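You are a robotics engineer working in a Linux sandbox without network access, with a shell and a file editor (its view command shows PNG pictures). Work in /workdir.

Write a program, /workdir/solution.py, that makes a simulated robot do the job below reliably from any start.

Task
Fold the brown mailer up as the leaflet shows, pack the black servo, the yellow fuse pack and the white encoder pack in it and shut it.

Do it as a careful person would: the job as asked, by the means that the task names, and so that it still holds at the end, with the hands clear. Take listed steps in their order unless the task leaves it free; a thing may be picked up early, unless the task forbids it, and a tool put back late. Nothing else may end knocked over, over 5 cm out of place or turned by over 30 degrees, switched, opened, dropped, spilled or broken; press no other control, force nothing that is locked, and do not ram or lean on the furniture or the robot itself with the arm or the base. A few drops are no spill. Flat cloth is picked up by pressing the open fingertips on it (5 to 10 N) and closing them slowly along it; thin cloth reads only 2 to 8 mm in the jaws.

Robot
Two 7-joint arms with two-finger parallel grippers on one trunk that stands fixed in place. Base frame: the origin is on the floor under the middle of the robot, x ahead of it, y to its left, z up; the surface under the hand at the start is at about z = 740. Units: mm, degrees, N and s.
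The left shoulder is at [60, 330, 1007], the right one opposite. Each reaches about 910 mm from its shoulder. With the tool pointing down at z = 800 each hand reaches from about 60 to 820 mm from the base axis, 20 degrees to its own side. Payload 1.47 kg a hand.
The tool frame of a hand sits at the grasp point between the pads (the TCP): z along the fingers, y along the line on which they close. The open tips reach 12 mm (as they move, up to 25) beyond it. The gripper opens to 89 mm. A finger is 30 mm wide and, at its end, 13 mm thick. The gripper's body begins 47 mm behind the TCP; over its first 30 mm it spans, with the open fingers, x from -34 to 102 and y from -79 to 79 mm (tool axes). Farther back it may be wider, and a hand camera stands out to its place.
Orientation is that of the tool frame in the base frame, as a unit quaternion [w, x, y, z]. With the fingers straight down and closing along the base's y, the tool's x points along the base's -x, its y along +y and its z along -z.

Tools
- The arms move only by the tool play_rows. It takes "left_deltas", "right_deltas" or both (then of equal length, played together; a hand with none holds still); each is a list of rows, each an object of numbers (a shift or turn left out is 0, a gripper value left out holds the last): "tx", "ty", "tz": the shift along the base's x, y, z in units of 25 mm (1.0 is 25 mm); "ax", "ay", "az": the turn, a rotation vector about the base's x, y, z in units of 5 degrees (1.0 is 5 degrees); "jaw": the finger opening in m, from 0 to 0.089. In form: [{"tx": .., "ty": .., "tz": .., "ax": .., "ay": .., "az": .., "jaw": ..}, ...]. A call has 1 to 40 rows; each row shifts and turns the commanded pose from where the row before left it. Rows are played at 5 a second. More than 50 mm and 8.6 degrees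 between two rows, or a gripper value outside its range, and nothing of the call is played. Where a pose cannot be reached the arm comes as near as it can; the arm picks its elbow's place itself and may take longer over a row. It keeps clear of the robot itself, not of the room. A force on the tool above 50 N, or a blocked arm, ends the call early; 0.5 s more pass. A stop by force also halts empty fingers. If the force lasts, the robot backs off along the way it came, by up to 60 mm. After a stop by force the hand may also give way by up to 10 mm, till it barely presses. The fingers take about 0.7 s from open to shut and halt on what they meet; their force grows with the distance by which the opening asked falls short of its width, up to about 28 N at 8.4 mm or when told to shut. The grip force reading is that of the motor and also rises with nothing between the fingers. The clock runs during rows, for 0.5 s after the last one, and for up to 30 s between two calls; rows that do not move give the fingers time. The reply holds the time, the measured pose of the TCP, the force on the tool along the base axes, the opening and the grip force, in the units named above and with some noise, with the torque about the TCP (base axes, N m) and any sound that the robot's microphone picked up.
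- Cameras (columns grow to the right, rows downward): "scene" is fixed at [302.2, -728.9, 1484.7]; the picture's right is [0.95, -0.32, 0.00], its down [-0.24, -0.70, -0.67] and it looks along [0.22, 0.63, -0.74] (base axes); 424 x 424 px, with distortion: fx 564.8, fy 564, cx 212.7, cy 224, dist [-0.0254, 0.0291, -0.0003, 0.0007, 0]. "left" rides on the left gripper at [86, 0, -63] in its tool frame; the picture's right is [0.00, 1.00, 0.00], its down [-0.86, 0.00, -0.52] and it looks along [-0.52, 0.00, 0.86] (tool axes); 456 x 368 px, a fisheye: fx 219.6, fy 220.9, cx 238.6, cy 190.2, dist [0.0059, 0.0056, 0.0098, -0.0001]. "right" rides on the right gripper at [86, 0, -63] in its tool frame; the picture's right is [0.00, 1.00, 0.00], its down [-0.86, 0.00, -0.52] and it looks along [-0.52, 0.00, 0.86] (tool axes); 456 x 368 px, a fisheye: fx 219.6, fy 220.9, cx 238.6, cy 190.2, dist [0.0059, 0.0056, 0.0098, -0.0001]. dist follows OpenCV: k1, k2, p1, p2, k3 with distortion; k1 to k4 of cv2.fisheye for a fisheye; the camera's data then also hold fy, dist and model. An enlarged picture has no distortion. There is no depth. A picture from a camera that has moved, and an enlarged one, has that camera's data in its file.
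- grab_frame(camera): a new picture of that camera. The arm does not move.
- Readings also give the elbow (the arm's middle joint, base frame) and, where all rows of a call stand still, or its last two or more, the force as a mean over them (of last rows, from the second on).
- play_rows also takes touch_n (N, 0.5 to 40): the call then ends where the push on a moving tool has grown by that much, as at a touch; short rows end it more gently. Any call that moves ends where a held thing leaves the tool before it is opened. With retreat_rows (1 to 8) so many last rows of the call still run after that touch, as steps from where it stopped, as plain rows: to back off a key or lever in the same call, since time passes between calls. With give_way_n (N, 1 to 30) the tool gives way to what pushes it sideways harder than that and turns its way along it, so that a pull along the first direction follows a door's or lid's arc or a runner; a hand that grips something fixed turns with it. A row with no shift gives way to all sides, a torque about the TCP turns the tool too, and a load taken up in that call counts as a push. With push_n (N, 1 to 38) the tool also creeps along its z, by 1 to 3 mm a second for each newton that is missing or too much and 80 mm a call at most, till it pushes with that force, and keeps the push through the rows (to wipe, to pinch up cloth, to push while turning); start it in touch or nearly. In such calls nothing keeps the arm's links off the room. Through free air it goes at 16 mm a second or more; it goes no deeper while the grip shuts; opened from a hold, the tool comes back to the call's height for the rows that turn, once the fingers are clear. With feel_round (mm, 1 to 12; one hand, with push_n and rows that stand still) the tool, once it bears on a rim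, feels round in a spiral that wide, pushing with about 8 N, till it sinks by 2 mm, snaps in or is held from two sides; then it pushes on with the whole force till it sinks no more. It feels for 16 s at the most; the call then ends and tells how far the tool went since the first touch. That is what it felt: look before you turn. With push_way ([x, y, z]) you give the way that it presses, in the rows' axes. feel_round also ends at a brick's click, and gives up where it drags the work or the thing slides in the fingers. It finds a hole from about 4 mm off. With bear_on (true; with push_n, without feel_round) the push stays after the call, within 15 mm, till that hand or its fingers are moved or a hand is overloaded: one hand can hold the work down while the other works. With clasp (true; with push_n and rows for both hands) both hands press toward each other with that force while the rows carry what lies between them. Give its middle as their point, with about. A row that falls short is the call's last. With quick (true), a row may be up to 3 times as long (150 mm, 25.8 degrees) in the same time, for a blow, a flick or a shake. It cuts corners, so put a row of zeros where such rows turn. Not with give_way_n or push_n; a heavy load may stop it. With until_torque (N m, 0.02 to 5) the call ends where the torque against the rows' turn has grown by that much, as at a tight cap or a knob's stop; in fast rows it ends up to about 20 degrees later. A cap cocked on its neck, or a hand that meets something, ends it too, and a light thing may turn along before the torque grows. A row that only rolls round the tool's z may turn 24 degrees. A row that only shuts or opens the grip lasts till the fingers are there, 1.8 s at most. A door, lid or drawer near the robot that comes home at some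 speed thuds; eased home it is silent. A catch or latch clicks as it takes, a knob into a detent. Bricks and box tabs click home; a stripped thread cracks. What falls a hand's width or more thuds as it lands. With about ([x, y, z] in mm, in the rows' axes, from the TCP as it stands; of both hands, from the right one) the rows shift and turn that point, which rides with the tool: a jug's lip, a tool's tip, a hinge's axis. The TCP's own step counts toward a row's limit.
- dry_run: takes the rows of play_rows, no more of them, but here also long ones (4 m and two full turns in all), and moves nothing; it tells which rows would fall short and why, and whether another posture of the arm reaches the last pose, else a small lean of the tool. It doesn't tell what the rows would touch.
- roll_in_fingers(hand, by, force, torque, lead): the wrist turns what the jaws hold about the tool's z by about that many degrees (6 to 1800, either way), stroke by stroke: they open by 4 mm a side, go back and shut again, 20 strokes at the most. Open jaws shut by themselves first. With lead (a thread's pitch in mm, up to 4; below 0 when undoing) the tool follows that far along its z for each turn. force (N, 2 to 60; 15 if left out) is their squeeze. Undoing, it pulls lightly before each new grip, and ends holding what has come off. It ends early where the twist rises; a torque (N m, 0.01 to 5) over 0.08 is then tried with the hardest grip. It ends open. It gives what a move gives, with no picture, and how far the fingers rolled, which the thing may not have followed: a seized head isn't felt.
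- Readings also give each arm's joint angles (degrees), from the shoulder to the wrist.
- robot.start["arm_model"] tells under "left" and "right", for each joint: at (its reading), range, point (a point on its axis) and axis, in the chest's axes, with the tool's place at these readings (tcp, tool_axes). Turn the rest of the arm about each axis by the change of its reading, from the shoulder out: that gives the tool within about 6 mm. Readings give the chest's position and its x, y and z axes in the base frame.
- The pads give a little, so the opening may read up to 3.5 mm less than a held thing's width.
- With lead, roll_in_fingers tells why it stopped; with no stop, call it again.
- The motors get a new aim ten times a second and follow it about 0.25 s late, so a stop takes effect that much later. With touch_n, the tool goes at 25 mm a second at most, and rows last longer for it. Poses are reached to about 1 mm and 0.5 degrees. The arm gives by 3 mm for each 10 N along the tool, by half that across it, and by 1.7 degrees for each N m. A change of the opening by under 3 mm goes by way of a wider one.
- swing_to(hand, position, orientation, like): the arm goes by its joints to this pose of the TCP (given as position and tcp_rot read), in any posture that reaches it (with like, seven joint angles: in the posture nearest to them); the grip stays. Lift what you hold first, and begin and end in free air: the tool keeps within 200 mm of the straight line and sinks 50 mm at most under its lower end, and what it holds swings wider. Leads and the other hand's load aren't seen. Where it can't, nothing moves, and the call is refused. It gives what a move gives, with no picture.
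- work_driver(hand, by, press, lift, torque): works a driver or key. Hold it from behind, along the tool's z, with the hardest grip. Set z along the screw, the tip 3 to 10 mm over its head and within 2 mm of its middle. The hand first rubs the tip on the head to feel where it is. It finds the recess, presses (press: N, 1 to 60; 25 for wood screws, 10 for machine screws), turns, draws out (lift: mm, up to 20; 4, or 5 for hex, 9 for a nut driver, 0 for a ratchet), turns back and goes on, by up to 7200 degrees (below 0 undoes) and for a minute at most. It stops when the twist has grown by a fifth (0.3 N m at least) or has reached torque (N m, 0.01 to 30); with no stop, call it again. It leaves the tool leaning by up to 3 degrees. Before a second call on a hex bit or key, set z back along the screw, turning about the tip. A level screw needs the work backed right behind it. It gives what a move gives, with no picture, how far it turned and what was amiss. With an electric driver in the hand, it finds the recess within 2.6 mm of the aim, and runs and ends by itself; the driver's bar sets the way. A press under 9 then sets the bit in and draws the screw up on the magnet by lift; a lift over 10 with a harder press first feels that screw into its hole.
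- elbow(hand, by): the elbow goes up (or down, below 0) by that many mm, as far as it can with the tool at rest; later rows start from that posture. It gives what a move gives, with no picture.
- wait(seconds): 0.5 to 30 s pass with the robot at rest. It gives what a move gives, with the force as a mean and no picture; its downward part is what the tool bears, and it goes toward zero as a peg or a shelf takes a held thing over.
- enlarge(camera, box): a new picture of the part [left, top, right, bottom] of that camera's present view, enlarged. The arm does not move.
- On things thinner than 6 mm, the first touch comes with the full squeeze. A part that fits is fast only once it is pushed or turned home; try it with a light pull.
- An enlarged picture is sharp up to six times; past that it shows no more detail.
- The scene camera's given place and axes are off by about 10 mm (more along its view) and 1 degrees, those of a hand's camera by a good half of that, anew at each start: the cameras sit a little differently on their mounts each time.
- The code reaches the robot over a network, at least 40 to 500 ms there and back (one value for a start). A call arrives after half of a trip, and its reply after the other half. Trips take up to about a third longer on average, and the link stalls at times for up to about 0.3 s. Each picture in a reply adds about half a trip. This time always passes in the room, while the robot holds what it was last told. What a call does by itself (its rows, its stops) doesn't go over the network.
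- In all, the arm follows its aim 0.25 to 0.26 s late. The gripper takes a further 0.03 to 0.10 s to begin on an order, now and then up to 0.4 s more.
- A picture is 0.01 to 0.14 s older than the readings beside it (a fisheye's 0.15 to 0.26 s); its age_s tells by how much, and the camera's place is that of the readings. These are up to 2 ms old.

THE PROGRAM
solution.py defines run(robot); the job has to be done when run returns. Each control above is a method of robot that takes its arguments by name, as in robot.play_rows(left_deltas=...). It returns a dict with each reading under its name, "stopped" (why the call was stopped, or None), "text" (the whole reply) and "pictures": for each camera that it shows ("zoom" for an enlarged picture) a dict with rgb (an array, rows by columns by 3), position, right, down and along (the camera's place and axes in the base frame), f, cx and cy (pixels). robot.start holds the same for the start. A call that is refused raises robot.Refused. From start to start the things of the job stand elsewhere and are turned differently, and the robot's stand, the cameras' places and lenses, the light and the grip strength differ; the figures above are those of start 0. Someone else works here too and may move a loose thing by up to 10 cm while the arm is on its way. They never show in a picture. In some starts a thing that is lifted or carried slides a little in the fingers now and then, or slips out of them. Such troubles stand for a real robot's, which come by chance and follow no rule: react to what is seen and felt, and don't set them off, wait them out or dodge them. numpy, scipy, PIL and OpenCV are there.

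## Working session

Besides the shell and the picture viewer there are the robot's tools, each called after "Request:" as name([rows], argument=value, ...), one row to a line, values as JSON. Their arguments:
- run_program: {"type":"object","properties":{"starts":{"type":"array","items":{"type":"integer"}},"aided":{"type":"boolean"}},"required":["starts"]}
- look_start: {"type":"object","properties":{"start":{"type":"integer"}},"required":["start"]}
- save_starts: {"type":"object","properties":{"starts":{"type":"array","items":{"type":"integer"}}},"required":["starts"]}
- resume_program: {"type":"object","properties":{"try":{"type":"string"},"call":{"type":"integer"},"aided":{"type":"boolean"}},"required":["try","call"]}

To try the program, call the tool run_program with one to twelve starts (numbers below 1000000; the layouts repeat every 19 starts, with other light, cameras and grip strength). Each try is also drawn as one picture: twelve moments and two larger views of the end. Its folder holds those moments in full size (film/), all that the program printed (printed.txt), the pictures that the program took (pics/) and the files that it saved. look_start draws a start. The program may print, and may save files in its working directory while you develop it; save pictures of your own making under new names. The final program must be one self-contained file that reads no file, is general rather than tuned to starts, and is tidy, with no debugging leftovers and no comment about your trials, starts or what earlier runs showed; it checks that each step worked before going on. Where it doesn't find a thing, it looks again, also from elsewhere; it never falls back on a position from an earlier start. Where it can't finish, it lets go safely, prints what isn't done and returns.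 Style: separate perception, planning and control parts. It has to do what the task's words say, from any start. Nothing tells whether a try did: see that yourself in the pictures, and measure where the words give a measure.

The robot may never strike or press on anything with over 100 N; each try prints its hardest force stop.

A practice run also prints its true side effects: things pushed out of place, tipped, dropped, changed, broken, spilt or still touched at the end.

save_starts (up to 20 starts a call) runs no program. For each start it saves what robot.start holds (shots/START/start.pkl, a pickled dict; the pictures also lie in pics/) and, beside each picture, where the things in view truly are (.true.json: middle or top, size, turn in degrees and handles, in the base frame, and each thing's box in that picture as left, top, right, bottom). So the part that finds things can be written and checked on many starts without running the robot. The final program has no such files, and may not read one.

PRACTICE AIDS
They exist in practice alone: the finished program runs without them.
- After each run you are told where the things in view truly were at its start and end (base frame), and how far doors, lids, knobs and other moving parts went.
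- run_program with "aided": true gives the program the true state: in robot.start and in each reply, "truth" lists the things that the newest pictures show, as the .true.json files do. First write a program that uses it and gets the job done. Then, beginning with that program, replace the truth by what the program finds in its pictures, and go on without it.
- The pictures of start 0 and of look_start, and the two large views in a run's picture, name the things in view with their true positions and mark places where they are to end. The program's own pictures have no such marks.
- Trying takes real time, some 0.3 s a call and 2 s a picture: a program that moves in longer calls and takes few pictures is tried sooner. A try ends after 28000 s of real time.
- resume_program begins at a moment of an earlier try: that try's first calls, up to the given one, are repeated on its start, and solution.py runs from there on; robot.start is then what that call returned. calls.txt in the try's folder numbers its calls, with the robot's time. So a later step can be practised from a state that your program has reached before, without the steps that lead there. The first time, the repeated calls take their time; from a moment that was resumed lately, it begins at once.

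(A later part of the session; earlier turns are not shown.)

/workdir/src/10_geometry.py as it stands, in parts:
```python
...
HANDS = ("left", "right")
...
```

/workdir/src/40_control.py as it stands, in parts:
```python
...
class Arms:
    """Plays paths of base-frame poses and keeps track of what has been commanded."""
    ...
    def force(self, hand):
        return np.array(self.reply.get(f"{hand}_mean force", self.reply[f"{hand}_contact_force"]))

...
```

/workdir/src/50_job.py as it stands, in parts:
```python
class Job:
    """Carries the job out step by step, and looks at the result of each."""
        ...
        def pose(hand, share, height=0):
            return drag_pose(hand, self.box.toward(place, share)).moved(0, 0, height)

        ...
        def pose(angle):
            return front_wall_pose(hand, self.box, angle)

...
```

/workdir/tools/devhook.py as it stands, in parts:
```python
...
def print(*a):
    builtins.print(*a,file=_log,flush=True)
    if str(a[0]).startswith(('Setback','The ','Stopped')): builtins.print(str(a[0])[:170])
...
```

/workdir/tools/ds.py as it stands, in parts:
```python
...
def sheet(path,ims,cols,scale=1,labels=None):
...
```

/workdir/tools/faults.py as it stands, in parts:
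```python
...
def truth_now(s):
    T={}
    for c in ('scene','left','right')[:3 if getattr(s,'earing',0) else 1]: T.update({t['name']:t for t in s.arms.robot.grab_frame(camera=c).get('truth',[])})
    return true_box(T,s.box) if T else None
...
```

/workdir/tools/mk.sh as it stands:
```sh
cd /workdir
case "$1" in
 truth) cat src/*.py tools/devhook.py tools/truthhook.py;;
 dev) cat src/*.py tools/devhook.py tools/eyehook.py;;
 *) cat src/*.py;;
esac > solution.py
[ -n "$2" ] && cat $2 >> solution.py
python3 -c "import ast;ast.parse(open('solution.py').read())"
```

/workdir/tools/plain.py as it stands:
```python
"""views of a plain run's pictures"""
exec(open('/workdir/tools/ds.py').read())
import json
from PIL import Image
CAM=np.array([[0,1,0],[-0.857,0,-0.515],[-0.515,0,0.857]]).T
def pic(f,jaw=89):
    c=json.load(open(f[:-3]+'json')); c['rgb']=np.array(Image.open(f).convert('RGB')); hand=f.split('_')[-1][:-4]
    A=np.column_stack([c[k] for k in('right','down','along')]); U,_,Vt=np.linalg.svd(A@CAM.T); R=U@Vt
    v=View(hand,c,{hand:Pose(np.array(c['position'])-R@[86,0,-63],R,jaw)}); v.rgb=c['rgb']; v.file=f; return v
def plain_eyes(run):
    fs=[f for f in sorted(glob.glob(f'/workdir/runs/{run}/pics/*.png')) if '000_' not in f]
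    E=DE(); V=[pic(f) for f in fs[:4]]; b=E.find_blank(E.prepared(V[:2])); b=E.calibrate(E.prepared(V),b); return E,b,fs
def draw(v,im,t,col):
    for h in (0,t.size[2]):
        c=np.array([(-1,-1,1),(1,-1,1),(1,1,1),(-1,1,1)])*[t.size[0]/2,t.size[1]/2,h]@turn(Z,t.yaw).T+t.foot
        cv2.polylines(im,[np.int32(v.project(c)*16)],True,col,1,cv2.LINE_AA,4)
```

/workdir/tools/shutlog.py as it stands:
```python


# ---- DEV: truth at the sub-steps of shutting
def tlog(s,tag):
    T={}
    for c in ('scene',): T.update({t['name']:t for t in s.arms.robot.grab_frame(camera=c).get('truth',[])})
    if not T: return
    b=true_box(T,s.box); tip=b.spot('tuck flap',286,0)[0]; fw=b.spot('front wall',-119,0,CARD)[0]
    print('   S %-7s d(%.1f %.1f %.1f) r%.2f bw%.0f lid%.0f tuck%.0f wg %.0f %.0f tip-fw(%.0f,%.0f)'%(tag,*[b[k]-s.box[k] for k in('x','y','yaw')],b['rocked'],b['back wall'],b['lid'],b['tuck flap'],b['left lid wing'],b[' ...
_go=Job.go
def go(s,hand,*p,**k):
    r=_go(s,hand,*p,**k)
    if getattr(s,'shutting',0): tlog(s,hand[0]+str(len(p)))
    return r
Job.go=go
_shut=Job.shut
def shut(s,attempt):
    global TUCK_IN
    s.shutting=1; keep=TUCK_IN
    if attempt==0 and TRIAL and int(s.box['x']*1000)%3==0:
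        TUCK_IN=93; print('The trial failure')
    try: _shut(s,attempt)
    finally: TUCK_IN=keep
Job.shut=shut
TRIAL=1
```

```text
truly, parts that move: brown mailer left inner wall turns from 90 (shut) to 0 (open) degrees: 0 at the start, 0 to 108.7 on the way, 95.6 at the end; brown mailer left wall top turns from 90 (shut) to 0 (open) degrees: 0 at the start, -0.2 to 98.2 on the way, 83.7 at the end; brown mailer front wall turns from 90 (shut) to 0 (open) degrees: -0 at the start, -0 to 146.9 on the way, 85.3 at the end; brown mailer right front ear turns from 90 (shut) to 0 (open) degrees: -0 at the start, -27.9 to 160.8 on the way, 89.5 at the end; brown mailer left outer wall turns from 90 (shut) to 0 (open) degrees: -0 at the start, -0 to 90.4 on the way, 89.5 at the end; brown mailer left back ear turns from 90 (shut) to 0 (open) degrees: 0 at the start, -0.8 to 167.8 on the way, 89.4 at the end; brown mailer left front ear turns from 90 (shut) to 0 (open) degrees: -0 at the start, -27.9 to 161.3 on the way, 89.5 at the end; brown mailer right outer wall turns from 90 (shut) to 0 (open) degrees: -0 at the start, -0 to 90.4 on the way, 89.5 at the end
The attempt to raise the front wall didn't take.
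The attempt to shut the lid didn't take.
The attempt to shut the lid didn't take.
The mailer is folded, packed and shut.

start 123: the program ran to its end; ended at 845 s after 393 calls; force stops 0; side effects: none; picture: runs/068_start123/film.png
truly, at the start (base frame, mm): brown mailer middle [539.0, -54.0, 741.0], turned -90.0 degrees; black servo middle [510.0, 264.0, 750.0], turned 41.0 degrees; brown mailer inside top [543.0, -54.0, 743.0], turned -90.0 degrees; yellow fuse pack middle [620.0, 228.0, 748.0], turned 67.0 degrees; white encoder pack middle [613.0, -462.0, 749.0], turned -114.0 degrees; brown mailer right inner wall middle [540.0, -243.0, 741.0], turned to 0.0 degrees (shut 90.0, open 0.0); brown mailer left front ear middle [452.0, 56.0, 741.0], turned to -0.0 degrees (shut 90.0, open 0.0); brown mailer right wall top middle [539.0, -209.0, 741.0], turned to 0.0 degrees (shut 90.0, open 0.0); brown mailer left inner wall middle [538.0, 135.0, 741.0], turned to 0.0 degrees (shut 90.0, open 0.0); brown mailer left wall top middle [538.0, 101.0, 741.0], turned to 0.0 degrees (shut 90.0, open 0.0); brown mailer left outer wall middle [538.0, 66.0, 741.0], turned to -0.0 degrees (shut 90.0, open 0.0); brown mailer right outer wall middle [539.0, -174.0, 741.0], turned to -0.0 degrees (shut 90.0, open 0.0); brown mailer right front ear middle [453.0, -164.0, 741.0], turned to -0.0 degrees (shut 90.0, open 0.0); brown mailer front wall middle [451.0, -54.0, 741.0], turned to 0.0 degrees (shut 90.0, open 0.0); brown mailer right back ear middle [626.0, -163.0, 741.0], turned to 0.0 degrees (shut 90.0, open 0.0); brown mailer left back ear middle [625.0, 57.0, 741.0], turned to 0.0 degrees (shut 90.0, open 0.0)
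truly, at the end (base frame, mm): brown mailer middle [482.0, -47.0, 741.0], turned -87.0 degrees; brown mailer right wall top middle [487.0, -132.0, 805.0], turned to 84.7 degrees (shut 90.0, open 0.0); brown mailer left wall top middle [477.0, 38.0, 805.0], turned to 83.2 degrees (shut 90.0, open 0.0); brown mailer right front ear middle [453.0, -134.0, 774.0], turned to 89.5 degrees (shut 90.0, open 0.0); brown mailer left front ear middle [443.0, 36.0, 774.0], turned to 89.5 degrees (shut 90.0, open 0.0); brown mailer right lid wing middle [491.0, -122.0, 781.0], turned to 93.3 degrees (shut 90.0, open 0.0); brown mailer right outer wall middle [487.0, -135.0, 773.0], turned to 89.5 degrees (shut 90.0, open 0.0); brown mailer right inner wall middle [487.0, -128.0, 774.0], turned to 94.6 degrees (shut 90.0, open 0.0); brown mailer left lid wing middle [483.0, 29.0, 781.0], turned to 93.2 degrees (shut 90.0, open 0.0); brown mailer left outer wall middle [477.0, 42.0, 773.0], turned to 89.6 degrees (shut 90.0, open 0.0); brown mailer left inner wall middle [478.0, 35.0, 774.0], turned to 96.1 degrees (shut 90.0, open 0.0); brown mailer lid middle [487.0, -46.0, 804.0], turned to 94.0 degrees (shut 90.0, open 0.0); brown mailer tuck flap middle [430.0, -50.0, 775.0], turned to 84.7 degrees (shut 90.0, open 0.0); brown mailer front wall middle [423.0, -50.0, 773.0], turned to 84.8 degrees (shut 90.0, open 0.0); brown mailer back wall middle [540.0, -43.0, 773.0], turned to 86.6 degrees (shut 90.0, open 0.0)
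truly, parts that move: brown mailer right inner wall turns from 90 (shut) to 0 (open) degrees: 0 at the start, -0.1 to 108.8 on the way, 94.6 at the end; brown mailer left front ear turns from 90 (shut) to 0 (open) degrees: -0 at the start, -28.4 to 164.6 on the way, 89.5 at the end; brown mailer right wall top turns from 90 (shut) to 0 (open) degrees: 0 at the start, 0 to 98.6 on the way, 84.7 at the end; brown mailer left inner wall turns from 90 (shut) to 0 (open) degrees: 0 at the start, 0 to 109.2 on the way, 96.1 at the end; brown mailer left wall top turns from 90 (shut) to 0 (open) degrees: 0 at the start, -0.3 to 98.5 on the way, 83.2 at the end; brown mailer left outer wall turns from 90 (shut) to 0 (open) degrees: -0 at the start, -0 to 90.5 on the way, 89.6 at the end; brown mailer right outer wall turns from 90 (shut) to 0 (open) degrees: -0 at the start, -0 to 90.5 on the way, 89.5 at the end; brown mailer right front ear turns from 90 (shut) to 0 (open) degrees: -0 at the start, -28.4 to 164.6 on the way, 89.5 at the end
The mailer is folded, packed and shut.
```

View /workdir/runs/068_start122/film.png

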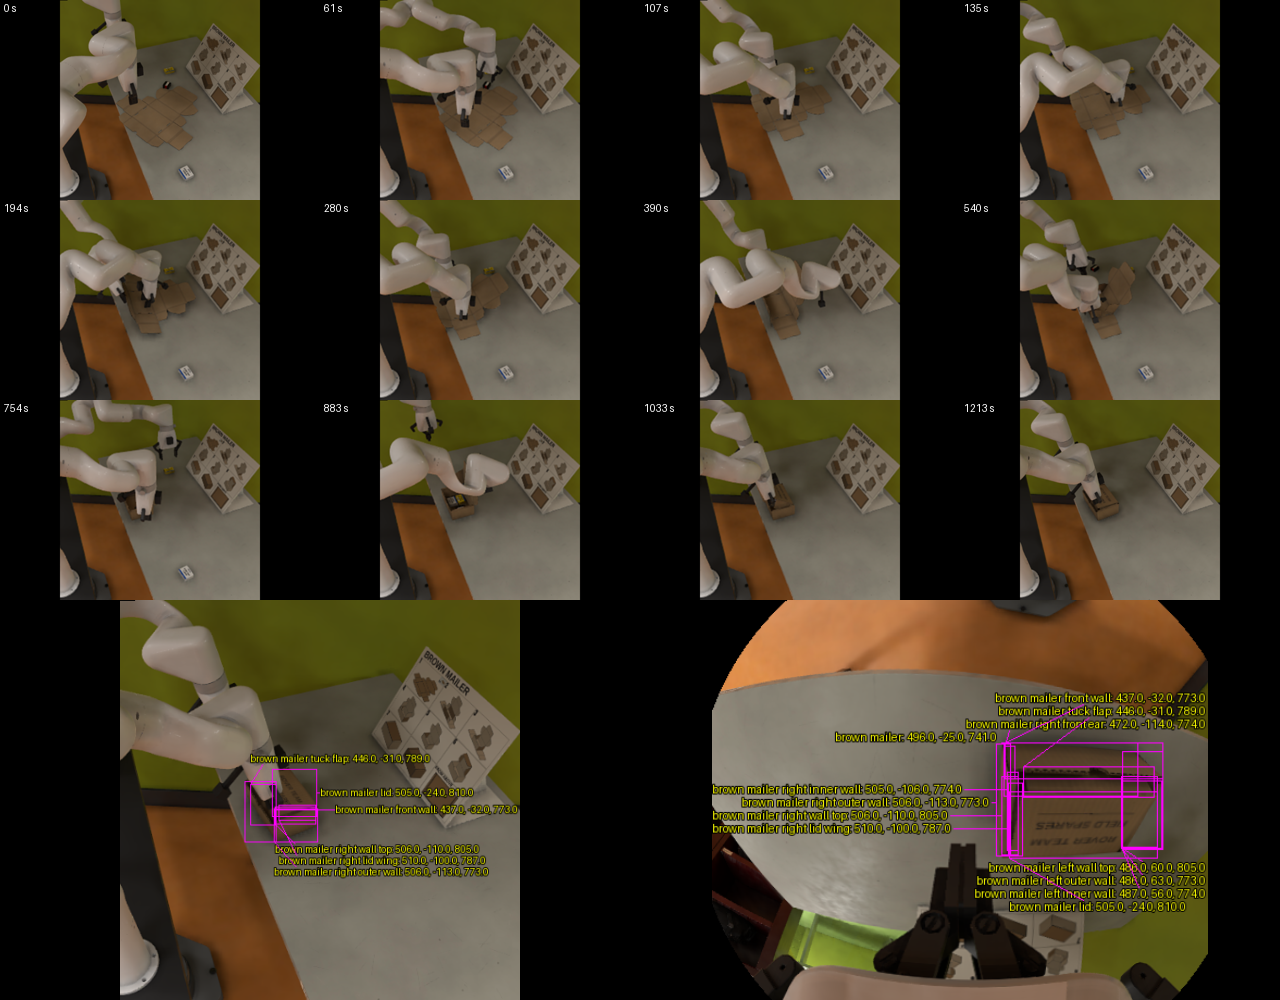

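```bash
cd /workdir; ls runs/068_start122/pics/*.png | tail -30 | xargs -n1 basename | tr '\n' ' '; ls runs/068_start122/film; tail -110 runs/068_start122/calls.txt | grep -v play_rows | tr '\n' ';'
```

```text
440_left.png 441_right.png 446_left.png 447_right.png 450_left.png 451_right.png 458_left.png 459_right.png 465_left.png 466_right.png 471_left.png 472_right.png 483_left.png 484_right.png 490_left.png 491_right.png 513_left.png 514_right.png 516_left.png 517_right.png 523_left.png 524_right.png 545_left.png 546_right.png 548_left.png 549_right.png 555_left.png 556_right.png 578_left.png 579_right.png 00_0s.png
01_61s.png
02_107s.png
03_135s.png
04_194s.png
05_280s.png
06_390s.png
07_540s.png
08_754s.png
09_883s.png
10_1033s.png
11_1213s.png
416 924.3 s grab_frame;417 924.8 s grab_frame;421 930.7 s grab_frame;422 931.2 s grab_frame;432 955.5 s swing_to;433 955.9 s grab_frame;434 956.4 s grab_frame;436 964.8 s swing_to;438 971.2 s swing_to;440 974.4 s grab_frame;441 974.9 s grab_frame;453 1014.0 s wait;457 1025.8 s swing_to;459 1030.5 s swing_to;461 1033.0 s grab_frame;462 1033.6 s grab_frame;464 1036.5 s grab_frame;465 1037.0 s grab_frame;467 1046.8 s swing_to;469 1051.3 s swing_to;471 1054.4 s grab_frame;472 1054.9 s grab_frame;484 1100.8 s wait;488 1112.9 s swing_to;490 1117.6 s swing_to;492 1120.9 s grab_frame;493 1121.5 s grab_frame;495 1124.2 s grab_frame;496 1124.8 s grab_frame;498 1134.0 s swing_to;500 1138.3 s swing_to;502 1141.4 s grab_frame;503 1141.9 s grab_frame;516 1193.7 s wait;520 1205.2 s swing_to;522 1209.8 s swing_to;524 1212.5 s grab_frame;525 1213.1 s grab_frame;
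```

```bash
cd /workdir; cat > tmp/l.py <<'E'
exec(open('/workdir/tools/plain.py').read())
ims=[];lab=[]
for k in ('458_left','459_right','490_left','491_right','513_left','514_right','545_left','546_right','578_left','579_right','516_left','517_right'):
    im=np.array(Image.open(f'/workdir/runs/068_start122/pics/{k}.png').convert('RGB')); ims.append(np.uint8(255*(im/255)**0.7)); lab.append(k)
sheet('/workdir/tmp/s.png',ims,4,1,lab)
E
python3 tmp/l.py; ls runs/068_start122/pics/*.png | tail -52 | head -24| xargs -n1 basename | tr '\n' ' '
```

```text
359_left.png 362_left.png 373_left.png 374_right.png 375_left.png 376_right.png 381_left.png 387_left.png 398_left.png 399_right.png 400_left.png 401_right.png 407_right.png 410_right.png 421_left.png 422_right.png 423_left.png 424_right.png 428_left.png 429_right.png 432_left.png 433_right.png 440_left.png 441_right.png 
```

View /workdir/tmp/s.png

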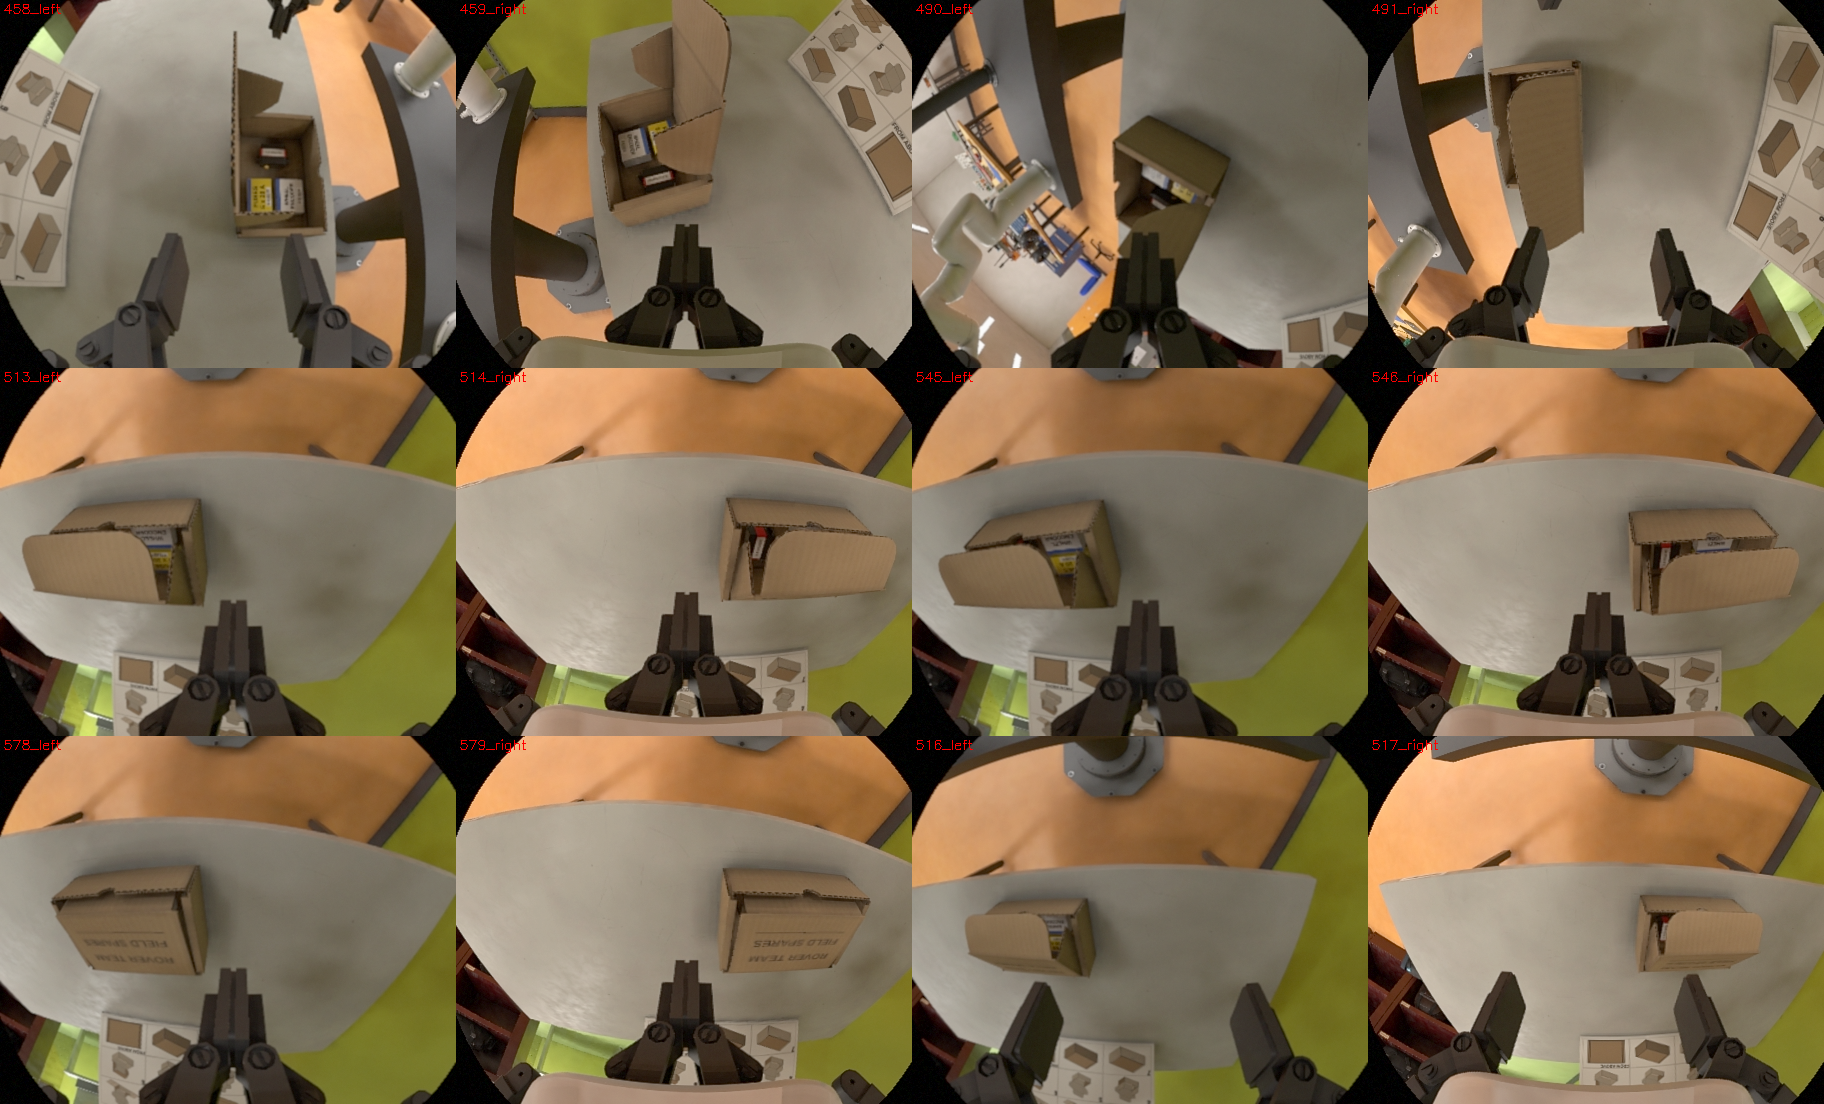

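```bash
cd /workdir; grep -l "shut the lid didn't" runs/0[56]*/printed.txt; echo; grep -l "front wall didn't" runs/0[56]*/printed.txt; echo; for r in runs/06[0-7]_start*; do [ -f $r/log.txt ] && grep -A9 "## shut" $r/log.txt | grep "  v" | tail -1 | sed "s|^|$(basename $r) |" | sed -E 's/L(fe|be|ow|wt|iw|lidg)=[0-9-]+ //g; s/R(fe|be|ow|wt|iw|lidg)=[0-9-]+ //g' | cut -c1-150; done; cat tools/faults.py
```

```text
runs/054_start4/printed.txt
runs/057_start30/printed.txt
runs/057_start31/printed.txt
runs/057_start32/printed.txt
runs/057_start33/printed.txt
runs/057_start36/printed.txt
runs/060_start42/printed.txt
runs/061_start26/printed.txt
runs/061_start35/printed.txt
runs/061_start38/printed.txt
runs/061_start42/printed.txt
runs/061_start43/printed.txt
runs/062_start26/printed.txt
runs/062_start35/printed.txt
runs/062_start38/printed.txt
runs/062_start42/printed.txt
runs/062_start43/printed.txt
runs/062_start46/printed.txt
runs/063_start47/printed.txt
runs/063_start48/printed.txt
runs/063_start49/printed.txt
runs/063_start50/printed.txt
runs/063_start51/printed.txt
runs/068_start122/printed.txt

runs/054_start14/printed.txt
runs/066_start14/printed.txt
runs/068_start122/printed.txt

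060_start42   v70 t977 ag0.99 (472.6,-15.8,-3.7) bw=84 fw=86 tuck=45 | err [ 0.9 -0.1 -0.1] Rlidg+9
061_start26   v57 t873 ag0.90 (517.4,-17.2,-0.1) bw=85 fw=87 tuck=47 | err [ 0.9  0.9 -0.4] 
061_start35   v61 t970 ag0.94 (458.3,-22.1,-0.3) bw=85 fw=87 tuck=49 | err [ 0.5 -0.3 -0.1] 
061_start38   v65 t952 ag0.97 (468.7,-19.4,1.8) bw=84 fw=87 tuck=49 | err [ 1.6  1.1 -0.2] 
061_start40   v53 t739 ag0.88 (456.8,-0.3,1.8) bw=84 fw=87 tuck=49 | err [2.2 0.7 0.2] Rlidg+6
061_start42   v55 t846 ag0.99 (476.6,-18.0,-3.7) bw=85 fw=86 tuck=46 | err [ 0.9  0.3 -0.1] Rlidg+5
061_start43   v60 t910 ag0.98 (461.3,-10.6,-4.0) bw=84 fw=87 tuck=47 | err [ 0.3  0.9 -0.4] Rwt-4
062_start26   v51 t759 ag0.95 (533.5,-25.5,1.4) bw=84 fw=87 tuck=47 | err [ 1.  -0.   0.1] 
062_start35   v57 t903 ag0.89 (467.3,-22.4,-0.8) bw=86 fw=88 tuck=51 | err [ 0.3 -0.1 -0.4] tuck+6
062_start38   v57 t870 ag0.98 (465.1,-22.7,1.0) bw=84 fw=87 tuck=49 | err [1.5 0.8 0. ] 
062_start42   v52 t798 ag0.97 (471.3,-24.6,-5.3) bw=84 fw=86 tuck=57 | err [-0.7  0.1 -0.5] tuck+12
062_start43   v55 t856 ag0.98 (466.3,-7.2,-0.3) bw=84 fw=87 tuck=50 | err [ 0.9  0.8 -0.4] 
062_start46   v50 t701 ag0.93 (501.9,-20.7,2.3) bw=85 fw=86 tuck=47 | err [ 2.   1.  -0.1] 
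063_start47   v48 t700 ag0.88 (482.3,-34.7,2.2) bw=85 fw=86 tuck=45 | err [ 0.9 -0.1  0. ] 
063_start48   v56 t778 ag0.96 (464.9,-16.8,-1.0) bw=84 fw=86 tuck=54 | err [ 0.4  0.5 -0.7] Rlidg+4 tuck+7
063_start49   v55 t758 ag0.89 (469.2,-18.3,-0.4) bw=84 fw=87 tuck=48 | err [0.8 0.1 0. ] Rlidg+5
063_start50   v54 t888 ag0.93 (476.4,-3.5,-0.2) bw=84 fw=88 tuck=47 | err [ 0.6  0.7 -0.6] 
063_start51   v48 t709 ag0.98 (468.2,-18.0,1.1) bw=84 fw=87 tuck=48 | err [ 1.8  1.3 -0.1] Rlidg+6
067_start11   v74 t1123 ag0.96 (446.0,-16.4,-3.1) bw=86 fw=85 tuck=88 lid=93 | err [-1.6  0.6 -0.2] 
067_start14   v57 t1052 ag0.97 (475.1,-23.6,1.4) bw=86 fw=86 tuck=88 lid=94 | err [0.8 0.4 0.3] Rlidg+4
067_start26   v55 t959 ag0.96 (510.3,-16.2,-0.0) bw=88 fw=85 tuck=88 lid=94 | err [-0.5 -0.3 -0. ] 
067_start3   v59 t1022 ag0.96 (444.7,-41.1,-2.1) bw=89 fw=86 tuck=88 lid=94 | err [-2.1  0.7 -0. ] lid+5
067_start40   v60 t941 ag0.96 (466.6,-20.7,1.1) bw=85 fw=86 tuck=88 lid=94 | err [0.9 1.4 0.4] Rlidg+5
067_start42   v60 t1075 ag0.98 (470.5,-15.3,-1.8) bw=90 fw=85 tuck=86 lid=89 | err [-1.1  0.4 -0.1] 


# ---- DEV: ear sweep log and forced failures
def truth_now(s):
    T={}
    for c in ('scene','left','right')[:3 if getattr(s,'earing',0) else 1]: T.update({t['name']:t for t in s.arms.robot.grab_frame(camera=c).get('truth',[])})
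    return true_box(T,s.box) if T else None
_go=Job.go
def go(s,hand,*p,**k):
    if getattr(s,'earing',0) and k.get('still')==15 and s.box[hand+' back ear']<72:
        out=[]
        b=truth_now(s); out.append('bw%.0f e%.0f'%(b['back wall'],b[hand+' back ear']))
        for i in range(0,12,3):
            _go(s,hand,*p[i:i+3],step=12); b=truth_now(s)
            out.append('bw%.0f e%.0f g%.0f'%(b['back wall'],b[hand+' back ear'],b[hand+' lid wing']))
        print('   E',hand,' | '.join(out)); p=p[12:]
    if getattr(s,'shutting',0) and len(p)==3 and k.get('step')==8:
        go(s,hand,p[0],**k); go(s,hand,p[1],**k); p=p[2:]
    r=_go(s,hand,*p,**k)
    if getattr(s,'shutting',0):
        b=truth_now(s); tip=b.spot('tuck flap',286,0)[0]; fw=b.spot('front wall',-119,0,CARD)[0]
        print('   S %-4s d(%.1f %.1f %.1f) bw%.0f lid%.0f tuck%.0f wg %.0f %.0f tip-fw(%.0f,%.0f)'%(hand[0]+str(len(p)),*[b[k]-s.box[k] for k in('x','y','yaw')],b['back wall'],b['lid'],b['tuck flap'],b['left lid wing'],b['right lid wing'],*(tip-fw)[[0,2]]),[s.arms.force(h).round().astype(int).tolist() for h in HANDS],s.arms.width('right'))
    return r
Job.go=go
_fe=Job.fold_ears
def fe(s,hand,attempt):
    s.earing=EARLOG
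    try: _fe(s,hand,attempt)
    finally: s.earing=0
Job.fold_ears=fe
_ls=Job.lock_side
def ls(s,hand,cage):
    tried=s.__dict__.setdefault('tried',set())
    if hand in tried or not SIDEFAULT or hand=='left' or int(s.box['y']*1000)%3==0: return _ls(s,hand,cage)
    tried.add(hand); n=(0,1,1,0,2)[int(s.box['x']*1000)%5]
    print('The trial failure of the side',hand,n)
    s.go(hand,*cage,step=6); cl=closing_poses(hand)
    for pose,step in zip(cl[:(1,4,4)[n]],(6,4,4,4)): s.go(hand,pose,step=step)
    if n==2: s.go(hand,cl[-1].opened(0),still=3)
    s.arms.grip(hand,80,still=2); s.arms.shift(hand,0,0,115); s.arms.grip(hand,0)
    if n<2:
        top=wall_top_press(hand); s.go(hand,top.moved(0,0,10),step=20,still=2); s.go(hand,top.moved(0,0,-12),step=2,touch_n=14); s.lift_off(hand,80)
    return False
Job.lock_side=ls
_shut=Job.shut
def shut(s,attempt):
    global TUCK_IN
    s.shutting=1; keep=TUCK_IN
    if attempt==0 and SHUTFAULT:
        TUCK_IN=(76,82)[int(s.box['x']*1000)%2]; print('The trial failure of the lid',TUCK_IN)
    try: _shut(s,attempt)
    finally: TUCK_IN=keep
Job.shut=shut
EARLOG,SIDEFAULT,SHUTFAULT=0,0,1

Job.ATTEMPTS=3
```

```bash
cd /workdir; sed -e 's/^EARLOG,SIDEFAULT,SHUTFAULT=.*/EARLOG,SIDEFAULT,SHUTFAULT=0,0,0/; s/^Job.ATTEMPTS=3//' tools/faults.py > tools/shutlog.py; cat >> tools/shutlog.py <<'E'
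_play=Arms.play
def play(s,paths,**k):
    import inspect
    if inspect.stack()[1].function=='drag_to_edge':
        n=len(paths['left'])
        for i in range(0,n,3):
            _play(s,{h:p[i:i+3] for h,p in paths.items()},**k)
            print('    D',i,n,*[(s.pose(h).p.round(1).tolist(),round(float(s.aim[h].p[2]),1),s.force(h).round().astype(int).tolist()) for h in HANDS])
        return False
    return _play(s,paths,**k)
Arms.play=play
_lo=Job.lift_off
def lo(s,hand,h):
    if getattr(s,'shutting',0) and hand=='right':
        for k in range(2):
            b=truth_now(s); print('   L bw%.1f lid%.1f tuck%.0f fw%.1f'%(b['back wall'],b['lid'],b['tuck flap'],b['front wall']),s.arms.force(hand).round(1))
            if k==0: _lo(s,hand,h)
    else: _lo(s,hand,h)
Job.lift_off=lo
E
sh tools/mk.sh dev tools/shutlog.py; sed -n 1,60p runs/068_start114/calls.txt | grep -v play_rows | tr '\n' ';'
```

```text
1 1.3 s swing_to;2 3.5 s swing_to;4 5.1 s grab_frame;5 5.2 s grab_frame;7 11.5 s grab_frame;9 14.4 s grab_frame;14 51.1 s grab_frame;15 58.5 s dry_run;17 59.7 s grab_frame;26 82.1 s grab_frame;31 100.9 s grab_frame;32 106.6 s dry_run;34 109.8 s grab_frame;43 133.2 s grab_frame;45 154.3 s swing_to;50 159.8 s grab_frame;51 173.4 s dry_run;53 176.0 s grab_frame;
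```

Request:
run_program(starts=[122,114], aided=true)

```text
start 122: the program ran to its end; ended at 933 s after 414 calls; force stops 0; side effects: none; picture: runs/069_start122/film.png
truly, at the start (base frame, mm): brown mailer middle [518.0, -137.0, 741.0], turned -65.0 degrees; black servo middle [680.0, 66.0, 751.0], turned 44.0 degrees; brown mailer inside top [522.0, -135.0, 743.0], turned -65.0 degrees; yellow fuse pack middle [745.0, 184.0, 748.0], turned 179.0 degrees; white encoder pack middle [541.0, -477.0, 749.0], turned 97.0 degrees; brown mailer left inner wall middle [438.0, 35.0, 741.0], turned to 0.0 degrees (shut 90.0, open 0.0); brown mailer left wall top middle [453.0, 4.0, 741.0], turned to 0.0 degrees (shut 90.0, open 0.0); brown mailer front wall middle [439.0, -174.0, 741.0], turned to -0.0 degrees (shut 90.0, open 0.0); brown mailer right front ear middle [486.0, -273.0, 741.0], turned to -0.0 degrees (shut 90.0, open 0.0); brown mailer left outer wall middle [468.0, -28.0, 741.0], turned to -0.0 degrees (shut 90.0, open 0.0); brown mailer left back ear middle [550.0, 0.0, 741.0], turned to 0.0 degrees (shut 90.0, open 0.0); brown mailer left front ear middle [393.0, -74.0, 741.0], turned to -0.0 degrees (shut 90.0, open 0.0); brown mailer right outer wall middle [569.0, -245.0, 741.0], turned to -0.0 degrees (shut 90.0, open 0.0); brown mailer left lid wing middle [634.0, 28.0, 741.0], turned to -0.0 degrees (shut 90.0, open 0.0); brown mailer right wall top middle [584.0, -277.0, 741.0], turned to 0.0 degrees (shut 90.0, open 0.0); brown mailer right inner wall middle [598.0, -308.0, 741.0], turned to 0.0 degrees (shut 90.0, open 0.0)
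truly, at the end (base frame, mm): brown mailer middle [485.0, -18.0, 741.0], turned -90.0 degrees; brown mailer right wall top middle [486.0, -103.0, 805.0], turned to 83.0 degrees (shut 90.0, open 0.0); brown mailer left wall top middle [485.0, 67.0, 805.0], turned to 83.5 degrees (shut 90.0, open 0.0); brown mailer right front ear middle [451.0, -103.0, 774.0], turned to 89.5 degrees (shut 90.0, open 0.0); brown mailer left front ear middle [450.0, 67.0, 774.0], turned to 89.7 degrees (shut 90.0, open 0.0); brown mailer right lid wing middle [490.0, -94.0, 781.0], turned to 92.7 degrees (shut 90.0, open 0.0); brown mailer right outer wall middle [486.0, -107.0, 773.0], turned to 89.6 degrees (shut 90.0, open 0.0); brown mailer left lid wing middle [489.0, 57.0, 781.0], turned to 94.2 degrees (shut 90.0, open 0.0); brown mailer right inner wall middle [486.0, -99.0, 774.0], turned to 96.3 degrees (shut 90.0, open 0.0); brown mailer left outer wall middle [485.0, 71.0, 773.0], turned to 89.6 degrees (shut 90.0, open 0.0); brown mailer left inner wall middle [485.0, 63.0, 774.0], turned to 95.8 degrees (shut 90.0, open 0.0); brown mailer lid middle [490.0, -18.0, 804.0], turned to 92.7 degrees (shut 90.0, open 0.0); brown mailer tuck flap middle [433.0, -18.0, 776.0], turned to 85.9 degrees (shut 90.0, open 0.0); brown mailer front wall middle [425.0, -18.0, 772.0], turned to 83.5 degrees (shut 90.0, open 0.0); brown mailer back wall middle [543.0, -18.0, 773.0], turned to 87.6 degrees (shut 90.0, open 0.0)
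truly, parts that move: brown mailer left inner wall turns from 90 (shut) to 0 (open) degrees: 0 at the start, 0 to 108.8 on the way, 95.8 at the end; brown mailer left wall top turns from 90 (shut) to 0 (open) degrees: 0 at the start, -0.2 to 98 on the way, 83.5 at the end; brown mailer front wall turns from 90 (shut) to 0 (open) degrees: -0 at the start, -0 to 145.9 on the way, 83.5 at the end; brown mailer right front ear turns from 90 (shut) to 0 (open) degrees: -0 at the start, -26 to 164.1 on the way, 89.5 at the end; brown mailer left outer wall turns from 90 (shut) to 0 (open) degrees: -0 at the start, -0.1 to 90.7 on the way, 89.6 at the end; brown mailer left back ear turns from 90 (shut) to 0 (open) degrees: 0 at the start, -1.3 to 167.5 on the way, 89.5 at the end; brown mailer left front ear turns from 90 (shut) to 0 (open) degrees: -0 at the start, -26 to 163.2 on the way, 89.7 at the end; brown mailer right outer wall turns from 90 (shut) to 0 (open) degrees: -0 at the start, -0 to 90.5 on the way, 89.6 at the end
The mailer is folded, packed and shut.

start 114: the program ran to its end; ended at 985 s after 476 calls; force stops 0; side effects: none; picture: runs/069_start114/film.png
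truly, at the start (base frame, mm): brown mailer middle [356.0, -134.0, 741.0], turned -90.0 degrees; black servo middle [473.0, 146.0, 750.0], turned -175.0 degrees; brown mailer inside top [360.0, -134.0, 743.0], turned -90.0 degrees; yellow fuse pack middle [428.0, 229.0, 748.0], turned -87.0 degrees; white encoder pack middle [274.0, -335.0, 749.0], turned 87.0 degrees; brown mailer right back ear middle [444.0, -243.0, 741.0], turned to 0.0 degrees (shut 90.0, open 0.0); brown mailer right lid wing middle [532.0, -233.0, 741.0], turned to 0.0 degrees (shut 90.0, open 0.0); brown mailer right outer wall middle [357.0, -254.0, 741.0], turned to -0.0 degrees (shut 90.0, open 0.0); brown mailer right wall top middle [357.0, -289.0, 741.0], turned to 0.0 degrees (shut 90.0, open 0.0); brown mailer back wall middle [444.0, -133.0, 741.0], turned to -0.0 degrees (shut 90.0, open 0.0); brown mailer right inner wall middle [358.0, -323.0, 741.0], turned to 0.0 degrees (shut 90.0, open 0.0); brown mailer lid middle [530.0, -132.0, 741.0], turned to -0.0 degrees (shut 90.0, open 0.0); brown mailer right front ear middle [270.0, -244.0, 741.0], turned to -0.0 degrees (shut 90.0, open 0.0); brown mailer tuck flap middle [613.0, -132.0, 741.0], turned to -0.0 degrees (shut 90.0, open 0.0); brown mailer front wall middle [268.0, -134.0, 741.0], turned to 0.0 degrees (shut 90.0, open 0.0); brown mailer left back ear middle [442.0, -23.0, 741.0], turned to 0.0 degrees (shut 90.0, open 0.0)
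truly, at the end (base frame, mm): brown mailer middle [460.0, -20.0, 741.0], turned -91.0 degrees; brown mailer left wall top middle [462.0, 65.0, 805.0], turned to 81.5 degrees (shut 90.0, open 0.0); brown mailer right wall top middle [458.0, -105.0, 805.0], turned to 85.6 degrees (shut 90.0, open 0.0); brown mailer left front ear middle [428.0, 66.0, 773.0], turned to 89.5 degrees (shut 90.0, open 0.0); brown mailer right front ear middle [425.0, -104.0, 773.0], turned to 89.5 degrees (shut 90.0, open 0.0); brown mailer left lid wing middle [464.0, 56.0, 782.0], turned to 92.7 degrees (shut 90.0, open 0.0); brown mailer right lid wing middle [461.0, -96.0, 782.0], turned to 92.7 degrees (shut 90.0, open 0.0); brown mailer left outer wall middle [462.0, 68.0, 773.0], turned to 89.6 degrees (shut 90.0, open 0.0); brown mailer right outer wall middle [458.0, -109.0, 773.0], turned to 89.5 degrees (shut 90.0, open 0.0); brown mailer left inner wall middle [461.0, 61.0, 775.0], turned to 97.8 degrees (shut 90.0, open 0.0); brown mailer right inner wall middle [458.0, -101.0, 774.0], turned to 93.7 degrees (shut 90.0, open 0.0); brown mailer lid middle [463.0, -20.0, 805.0], turned to 91.4 degrees (shut 90.0, open 0.0); brown mailer tuck flap middle [407.0, -19.0, 777.0], turned to 87.5 degrees (shut 90.0, open 0.0); brown mailer front wall middle [401.0, -19.0, 773.0], turned to 86.0 degrees (shut 90.0, open 0.0); brown mailer back wall middle [517.0, -21.0, 773.0], turned to 88.1 degrees (shut 90.0, open 0.0); mailer leaflet middle [800.0, -126.0, 873.0], turned -90.0 degrees
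truly, parts that move: brown mailer right back ear turns from 90 (shut) to 0 (open) degrees: 0 at the start, 0 to 161.7 on the way, 89.5 at the end; brown mailer right lid wing turns from 90 (shut) to 0 (open) degrees: 0 at the start, 0 to 163.9 on the way, 92.7 at the end; brown mailer right outer wall turns from 90 (shut) to 0 (open) degrees: -0 at the start, -0.1 to 90.5 on the way, 89.5 at the end; brown mailer right wall top turns from 90 (shut) to 0 (open) degrees: 0 at the start, 0 to 98.7 on the way, 85.6 at the end; brown mailer back wall turns from 90 (shut) to 0 (open) degrees: -0 at the start, -0 to 88.1 on the way, 88.1 at the end; brown mailer right inner wall turns from 90 (shut) to 0 (open) degrees: 0 at the start, -0.2 to 109.5 on the way, 93.7 at the end; brown mailer lid turns from 90 (shut) to 0 (open) degrees: -0 at the start, -0.5 to 91.4 on the way, 91.4 at the end; brown mailer right front ear turns from 90 (shut) to 0 (open) degrees: -0 at the start, -35.9 to 168.1 on the way, 89.5 at the end
Setback while trying to make room for the blank: the yellow fuse pack isn't in the fingers
The mailer is folded, packed and shut.
```

```bash
cd /workdir; cp old/solution_068.py solution.py; for s in 122 114; do echo == $s; sed -E 's/L(fe|be|ow|wt|iw|lidg)=[0-9-]+ //g; s/R(fe|be|ow|wt|iw|lidg)=[0-9-]+ //g' runs/069_start$s/log.txt | grep -v "swing\|   Q\|^   ! t[0-9]* \[\] " | awk '/## crease/,/## fold the right ears/; /## bend/,0' | cut -c1-190; done
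```

```text
== 122
## crease the back wall t73
  v9 t84 ag0.98 (518.9,-137.3,25.1)  | err [ 0.7 -0.5  0.1] 
    D 0 22 ([464.0, -30.4, 767.1], 759.5, [-2, -3, 10]) ([582.0, -260.9, 767.2], 759.1, [5, -3, 10])
    D 3 22 ([466.2, -3.2, 767.0], 759.5, [0, -4, 11]) ([563.2, -242.5, 767.2], 759.1, [3, -3, 10])
    D 6 22 ([468.8, 20.8, 766.9], 759.5, [-2, -4, 12]) ([545.7, -225.8, 767.2], 759.1, [3, -4, 12])
    D 9 22 ([470.6, 47.7, 767.0], 759.5, [-1, -5, 11]) ([526.3, -204.0, 767.2], 759.1, [2, -2, 9])
    D 12 22 ([474.1, 70.4, 767.1], 759.5, [-2, -4, 12]) ([507.7, -183.8, 767.3], 759.1, [2, -3, 10])
    D 15 22 ([476.8, 93.2, 767.1], 759.5, [0, -5, 12]) ([490.2, -161.3, 767.2], 759.1, [2, -3, 11])
    D 18 22 ([479.8, 116.2, 767.3], 759.5, [-2, -6, 12]) ([470.2, -139.5, 767.1], 759.1, [2, -2, 11])
    D 21 22 ([479.8, 116.3, 767.3], 759.5, [-1, -5, 12]) ([470.2, -139.5, 767.0], 759.1, [2, -3, 11])
  v10 t109 ag0.98 (483.5,-27.9,2.3)  | err [ 0.5 -0.4  0.1] 
    D 0 7 ([479.4, 99.5, 767.1], 759.3, [-3, -1, 13]) ([493.0, -159.5, 767.2], 759.4, [3, -4, 11])
    D 3 7 ([478.6, 106.9, 767.0], 759.3, [-1, -4, 12]) ([478.5, -148.5, 767.1], 759.4, [4, -3, 14])
    D 6 7 ([478.6, 106.9, 766.9], 759.3, [0, -3, 12]) ([478.5, -148.5, 767.0], 759.4, [4, -4, 14])
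  v11 t126 ag0.98 (478.8,-20.9,0.3)  | err [ 0.4 -0.5  0.1] 
  v12 t138 ag0.98 (479.7,-20.3,0.2)  | err [ 0.9  0.2 -0.1] 
  v13 t171 ag0.95 (481.9,-19.4,0.6) r=1 bw=32 | err [ 2.   0.5 -0.1] 
## raise the front wall t171
  v14 t182 ag0.94 (482.1,-19.5,0.6) r=1 bw=32 | err [2.5 0.3 0. ] 
   ! t218 ['stopped in row 3 (right hand): the held thing left the tool; the commanded pose is now the measured one'] 
  v15 t222 ag0.96 (483.0,-18.5,0.2) bw=29 fw=87 | err [ 0.5  0.3 -0. ] 
## raise the back wall t222
  v16 t240 ag0.87 (482.4,-18.1,0.3) bw=29 fw=85 | err [-0.1  0.6  0.1] 
   ! t272 ['stopped in row 3 (left hand): the held thing left the tool; the commanded pose is now the measured one'] 
  v17 t278 ag0.95 (482.1,-18.6,0.2) bw=71 fw=85 | err [0.4 0.4 0.2] 
## fold the right ears in t278
## bend the tuck flap t806
  v48 t818 ag0.94 (486.0,-17.7,0.6) bw=86 fw=87 | err [ 0.1 -0.3  0.2] 
  v49 t825 ag0.90 (484.5,-18.6,1.2) bw=86 fw=87 | err [-0.3 -0.2  0.6] 
  v50 t850 ag0.94 (485.6,-18.6,0.7) bw=84 fw=88 tuck=46 | err [ 0.  -0.6 -0.1] 
## shut the lid t850
  v51 t869 ag0.95 (486.4,-17.2,0.6) bw=84 fw=88 tuck=50 | err [ 0.7  0.8 -0.3] 
   S l1   d(-0.6 -0.8 0.3) bw84 lid1 tuck47 wg 94 93 tip-fw(95,153) [[0, 1, 1], [0, -1, 0]] 61.9
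   S r1   d(-0.5 -0.8 0.0) bw84 lid1 tuck47 wg 94 93 tip-fw(95,153) [[-1, 0, 12], [0, 0, 0]] 61.9
   S r15  d(-0.2 -0.9 -0.1) bw86 lid28 tuck110 wg 94 93 tip-fw(31,62) [[-1, 0, 12], [0, 0, 2]] 49.9
   ! t892 ['stopped in row 3 (right hand): the held thing left the tool; the commanded pose is now the measured one'] 
   S r8   d(-1.2 -0.8 -0.1) bw84 lid70 tuck115 wg 94 93 tip-fw(21,-9) [[-1, 0, 14], [-1, 0, 2]] 45.3
   S r4   d(-1.5 -0.8 -0.5) bw84 lid68 tuck96 wg 94 93 tip-fw(3,1) [[-1, 1, 14], [2, -2, 3]] 66.7
   S r3   d(-1.7 -0.8 -0.5) bw84 lid93 tuck86 wg 94 93 tip-fw(6,-49) [[-1, 0, 14], [1, 0, 2]] 59.9
   L bw83.6 lid92.8 tuck86 fw83.5 [0.2 0.1 1.8]
   L bw87.6 lid92.8 tuck86 fw83.5 [ 0.9  0.1 -0.6]
  v52 t932 ag0.98 (485.6,-18.2,0.3) bw=86 fw=85 tuck=88 lid=89 | err [-0.  -0.3  0.1] lid-4
The mailer is folded, packed and shut.
== 114
## crease the back wall t266
  v19 t281 ag0.97 (354.9,-132.7,0.4)  | err [-1.   0.9  0. ] 
    D 0 12 ([358.0, -5.6, 767.0], 759.2, [3, 0, 12]) ([359.3, -264.1, 767.0], 759.2, [0, -10, 18])
    D 3 12 ([346.9, 14.1, 767.3], 759.2, [2, -3, 12]) ([349.4, -241.7, 767.0], 759.2, [2, -6, 16])
    D 6 12 ([336.6, 36.8, 767.2], 759.2, [2, -4, 13]) ([338.7, -219.3, 767.3], 759.2, [3, -7, 17])
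    D 9 12 ([330.7, 51.3, 767.0], 759.2, [3, -5, 14]) ([330.6, -204.1, 766.9], 759.2, [2, -6, 18])
  v20 t295 ag0.97 (329.3,-79.8,0.2)  | err [-1.4  0.7 -0.1] 
  v21 t304 ag0.96 (329.8,-79.8,0.1)  | err [-1.1  0.6 -0.3] 
  v22 t339 ag0.95 (330.9,-80.2,0.4) bw=30 fw=-2 r=1 | err [-0.3  0.1 -0.2] 
## raise the front wall t339
  v23 t345 ag0.92 (331.3,-80.6,0.3) bw=31 fw=-3 r=1 | err [ 0.2 -0.3 -0.2] fw-5
   ! t377 ['stopped in row 3 (right hand): the held thing left the tool; the commanded pose is now the measured one'] 
  v24 t385 ag0.90 (330.7,-78.2,-0.2) bw=28 fw=86 | err [-1.8  1.8 -0.4] Lfe+5 Rfe+5
## raise the back wall t385
  v25 t401 ag0.87 (332.4,-78.9,-0.1) bw=28 fw=86 | err [-0.   1.1 -0.3] Lfe+5 Rfe+5
  v26 t413 ag0.87 (397.9,-18.5,-0.4) bw=27 fw=87 | err [-0.1  2.3 -0.3] Lfe+5
   ! t442 ['stopped in row 3 (left hand): the held thing left the tool; the commanded pose is now the measured one'] 
  v27 t446 ag0.93 (397.3,-19.5,-0.6) bw=71 fw=86 | err [ 0.1  1.1 -0.3] Lfe+5
## fold the right ears in t446
## bend the tuck flap t882
  v58 t892 ag0.88 (458.0,-19.6,-0.8) bw=87 fw=87 | err [-1.6  1.7 -0.2] 
  v59 t896 ag0.87 (457.9,-19.3,-0.6) bw=87 fw=88 | err [-1.6  1.4  0.4] 
  v60 t917 ag0.96 (457.6,-20.1,-1.0) bw=82 fw=89 tuck=52 | err [-2.5 -0.1 -0.1] tuck+6
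## shut the lid t917
  v61 t933 ag0.97 (461.1,-18.7,-1.3) bw=85 fw=87 tuck=46 | err [ 1.   1.3 -0.6] 
   S l1   d(-1.0 -1.3 0.5) bw84 lid2 tuck46 wg 93 93 tip-fw(93,153) [[1, 0, 1], [0, 1, 1]] 62.3
   S r1   d(-0.9 -1.3 0.6) bw84 lid2 tuck46 wg 93 93 tip-fw(93,153) [[-1, 0, 12], [0, 0, 0]] 62.3
   S r15  d(-0.6 -1.3 0.3) bw87 lid35 tuck109 wg 93 93 tip-fw(22,50) [[0, 1, 12], [-2, -2, 3]] 48.1
   S r8   d(-0.9 -1.3 0.4) bw85 lid70 tuck112 wg 93 95 tip-fw(15,-11) [[-1, 1, 13], [-1, 0, 2]] 46.9
   S r4   d(-1.3 -1.2 0.4) bw85 lid68 tuck98 wg 93 95 tip-fw(2,-4) [[-1, 1, 12], [3, 0, 2]] 64.5
   S r3   d(-1.8 -1.2 0.3) bw85 lid91 tuck88 wg 93 95 tip-fw(3,-49) [[0, 0, 12], [-1, 1, 2]] 57.9
   L bw84.9 lid91.4 tuck88 fw86.0 [0.2 0.2 1.9]
   L bw88.1 lid91.4 tuck88 fw86.0 [-0.2 -0.3 -0.3]
  v62 t985 ag0.97 (458.9,-19.3,-1.4) bw=86 fw=86 tuck=88 lid=88 | err [-1.2  0.7 -0.2] 
The mailer is folded, packed and shut.
```

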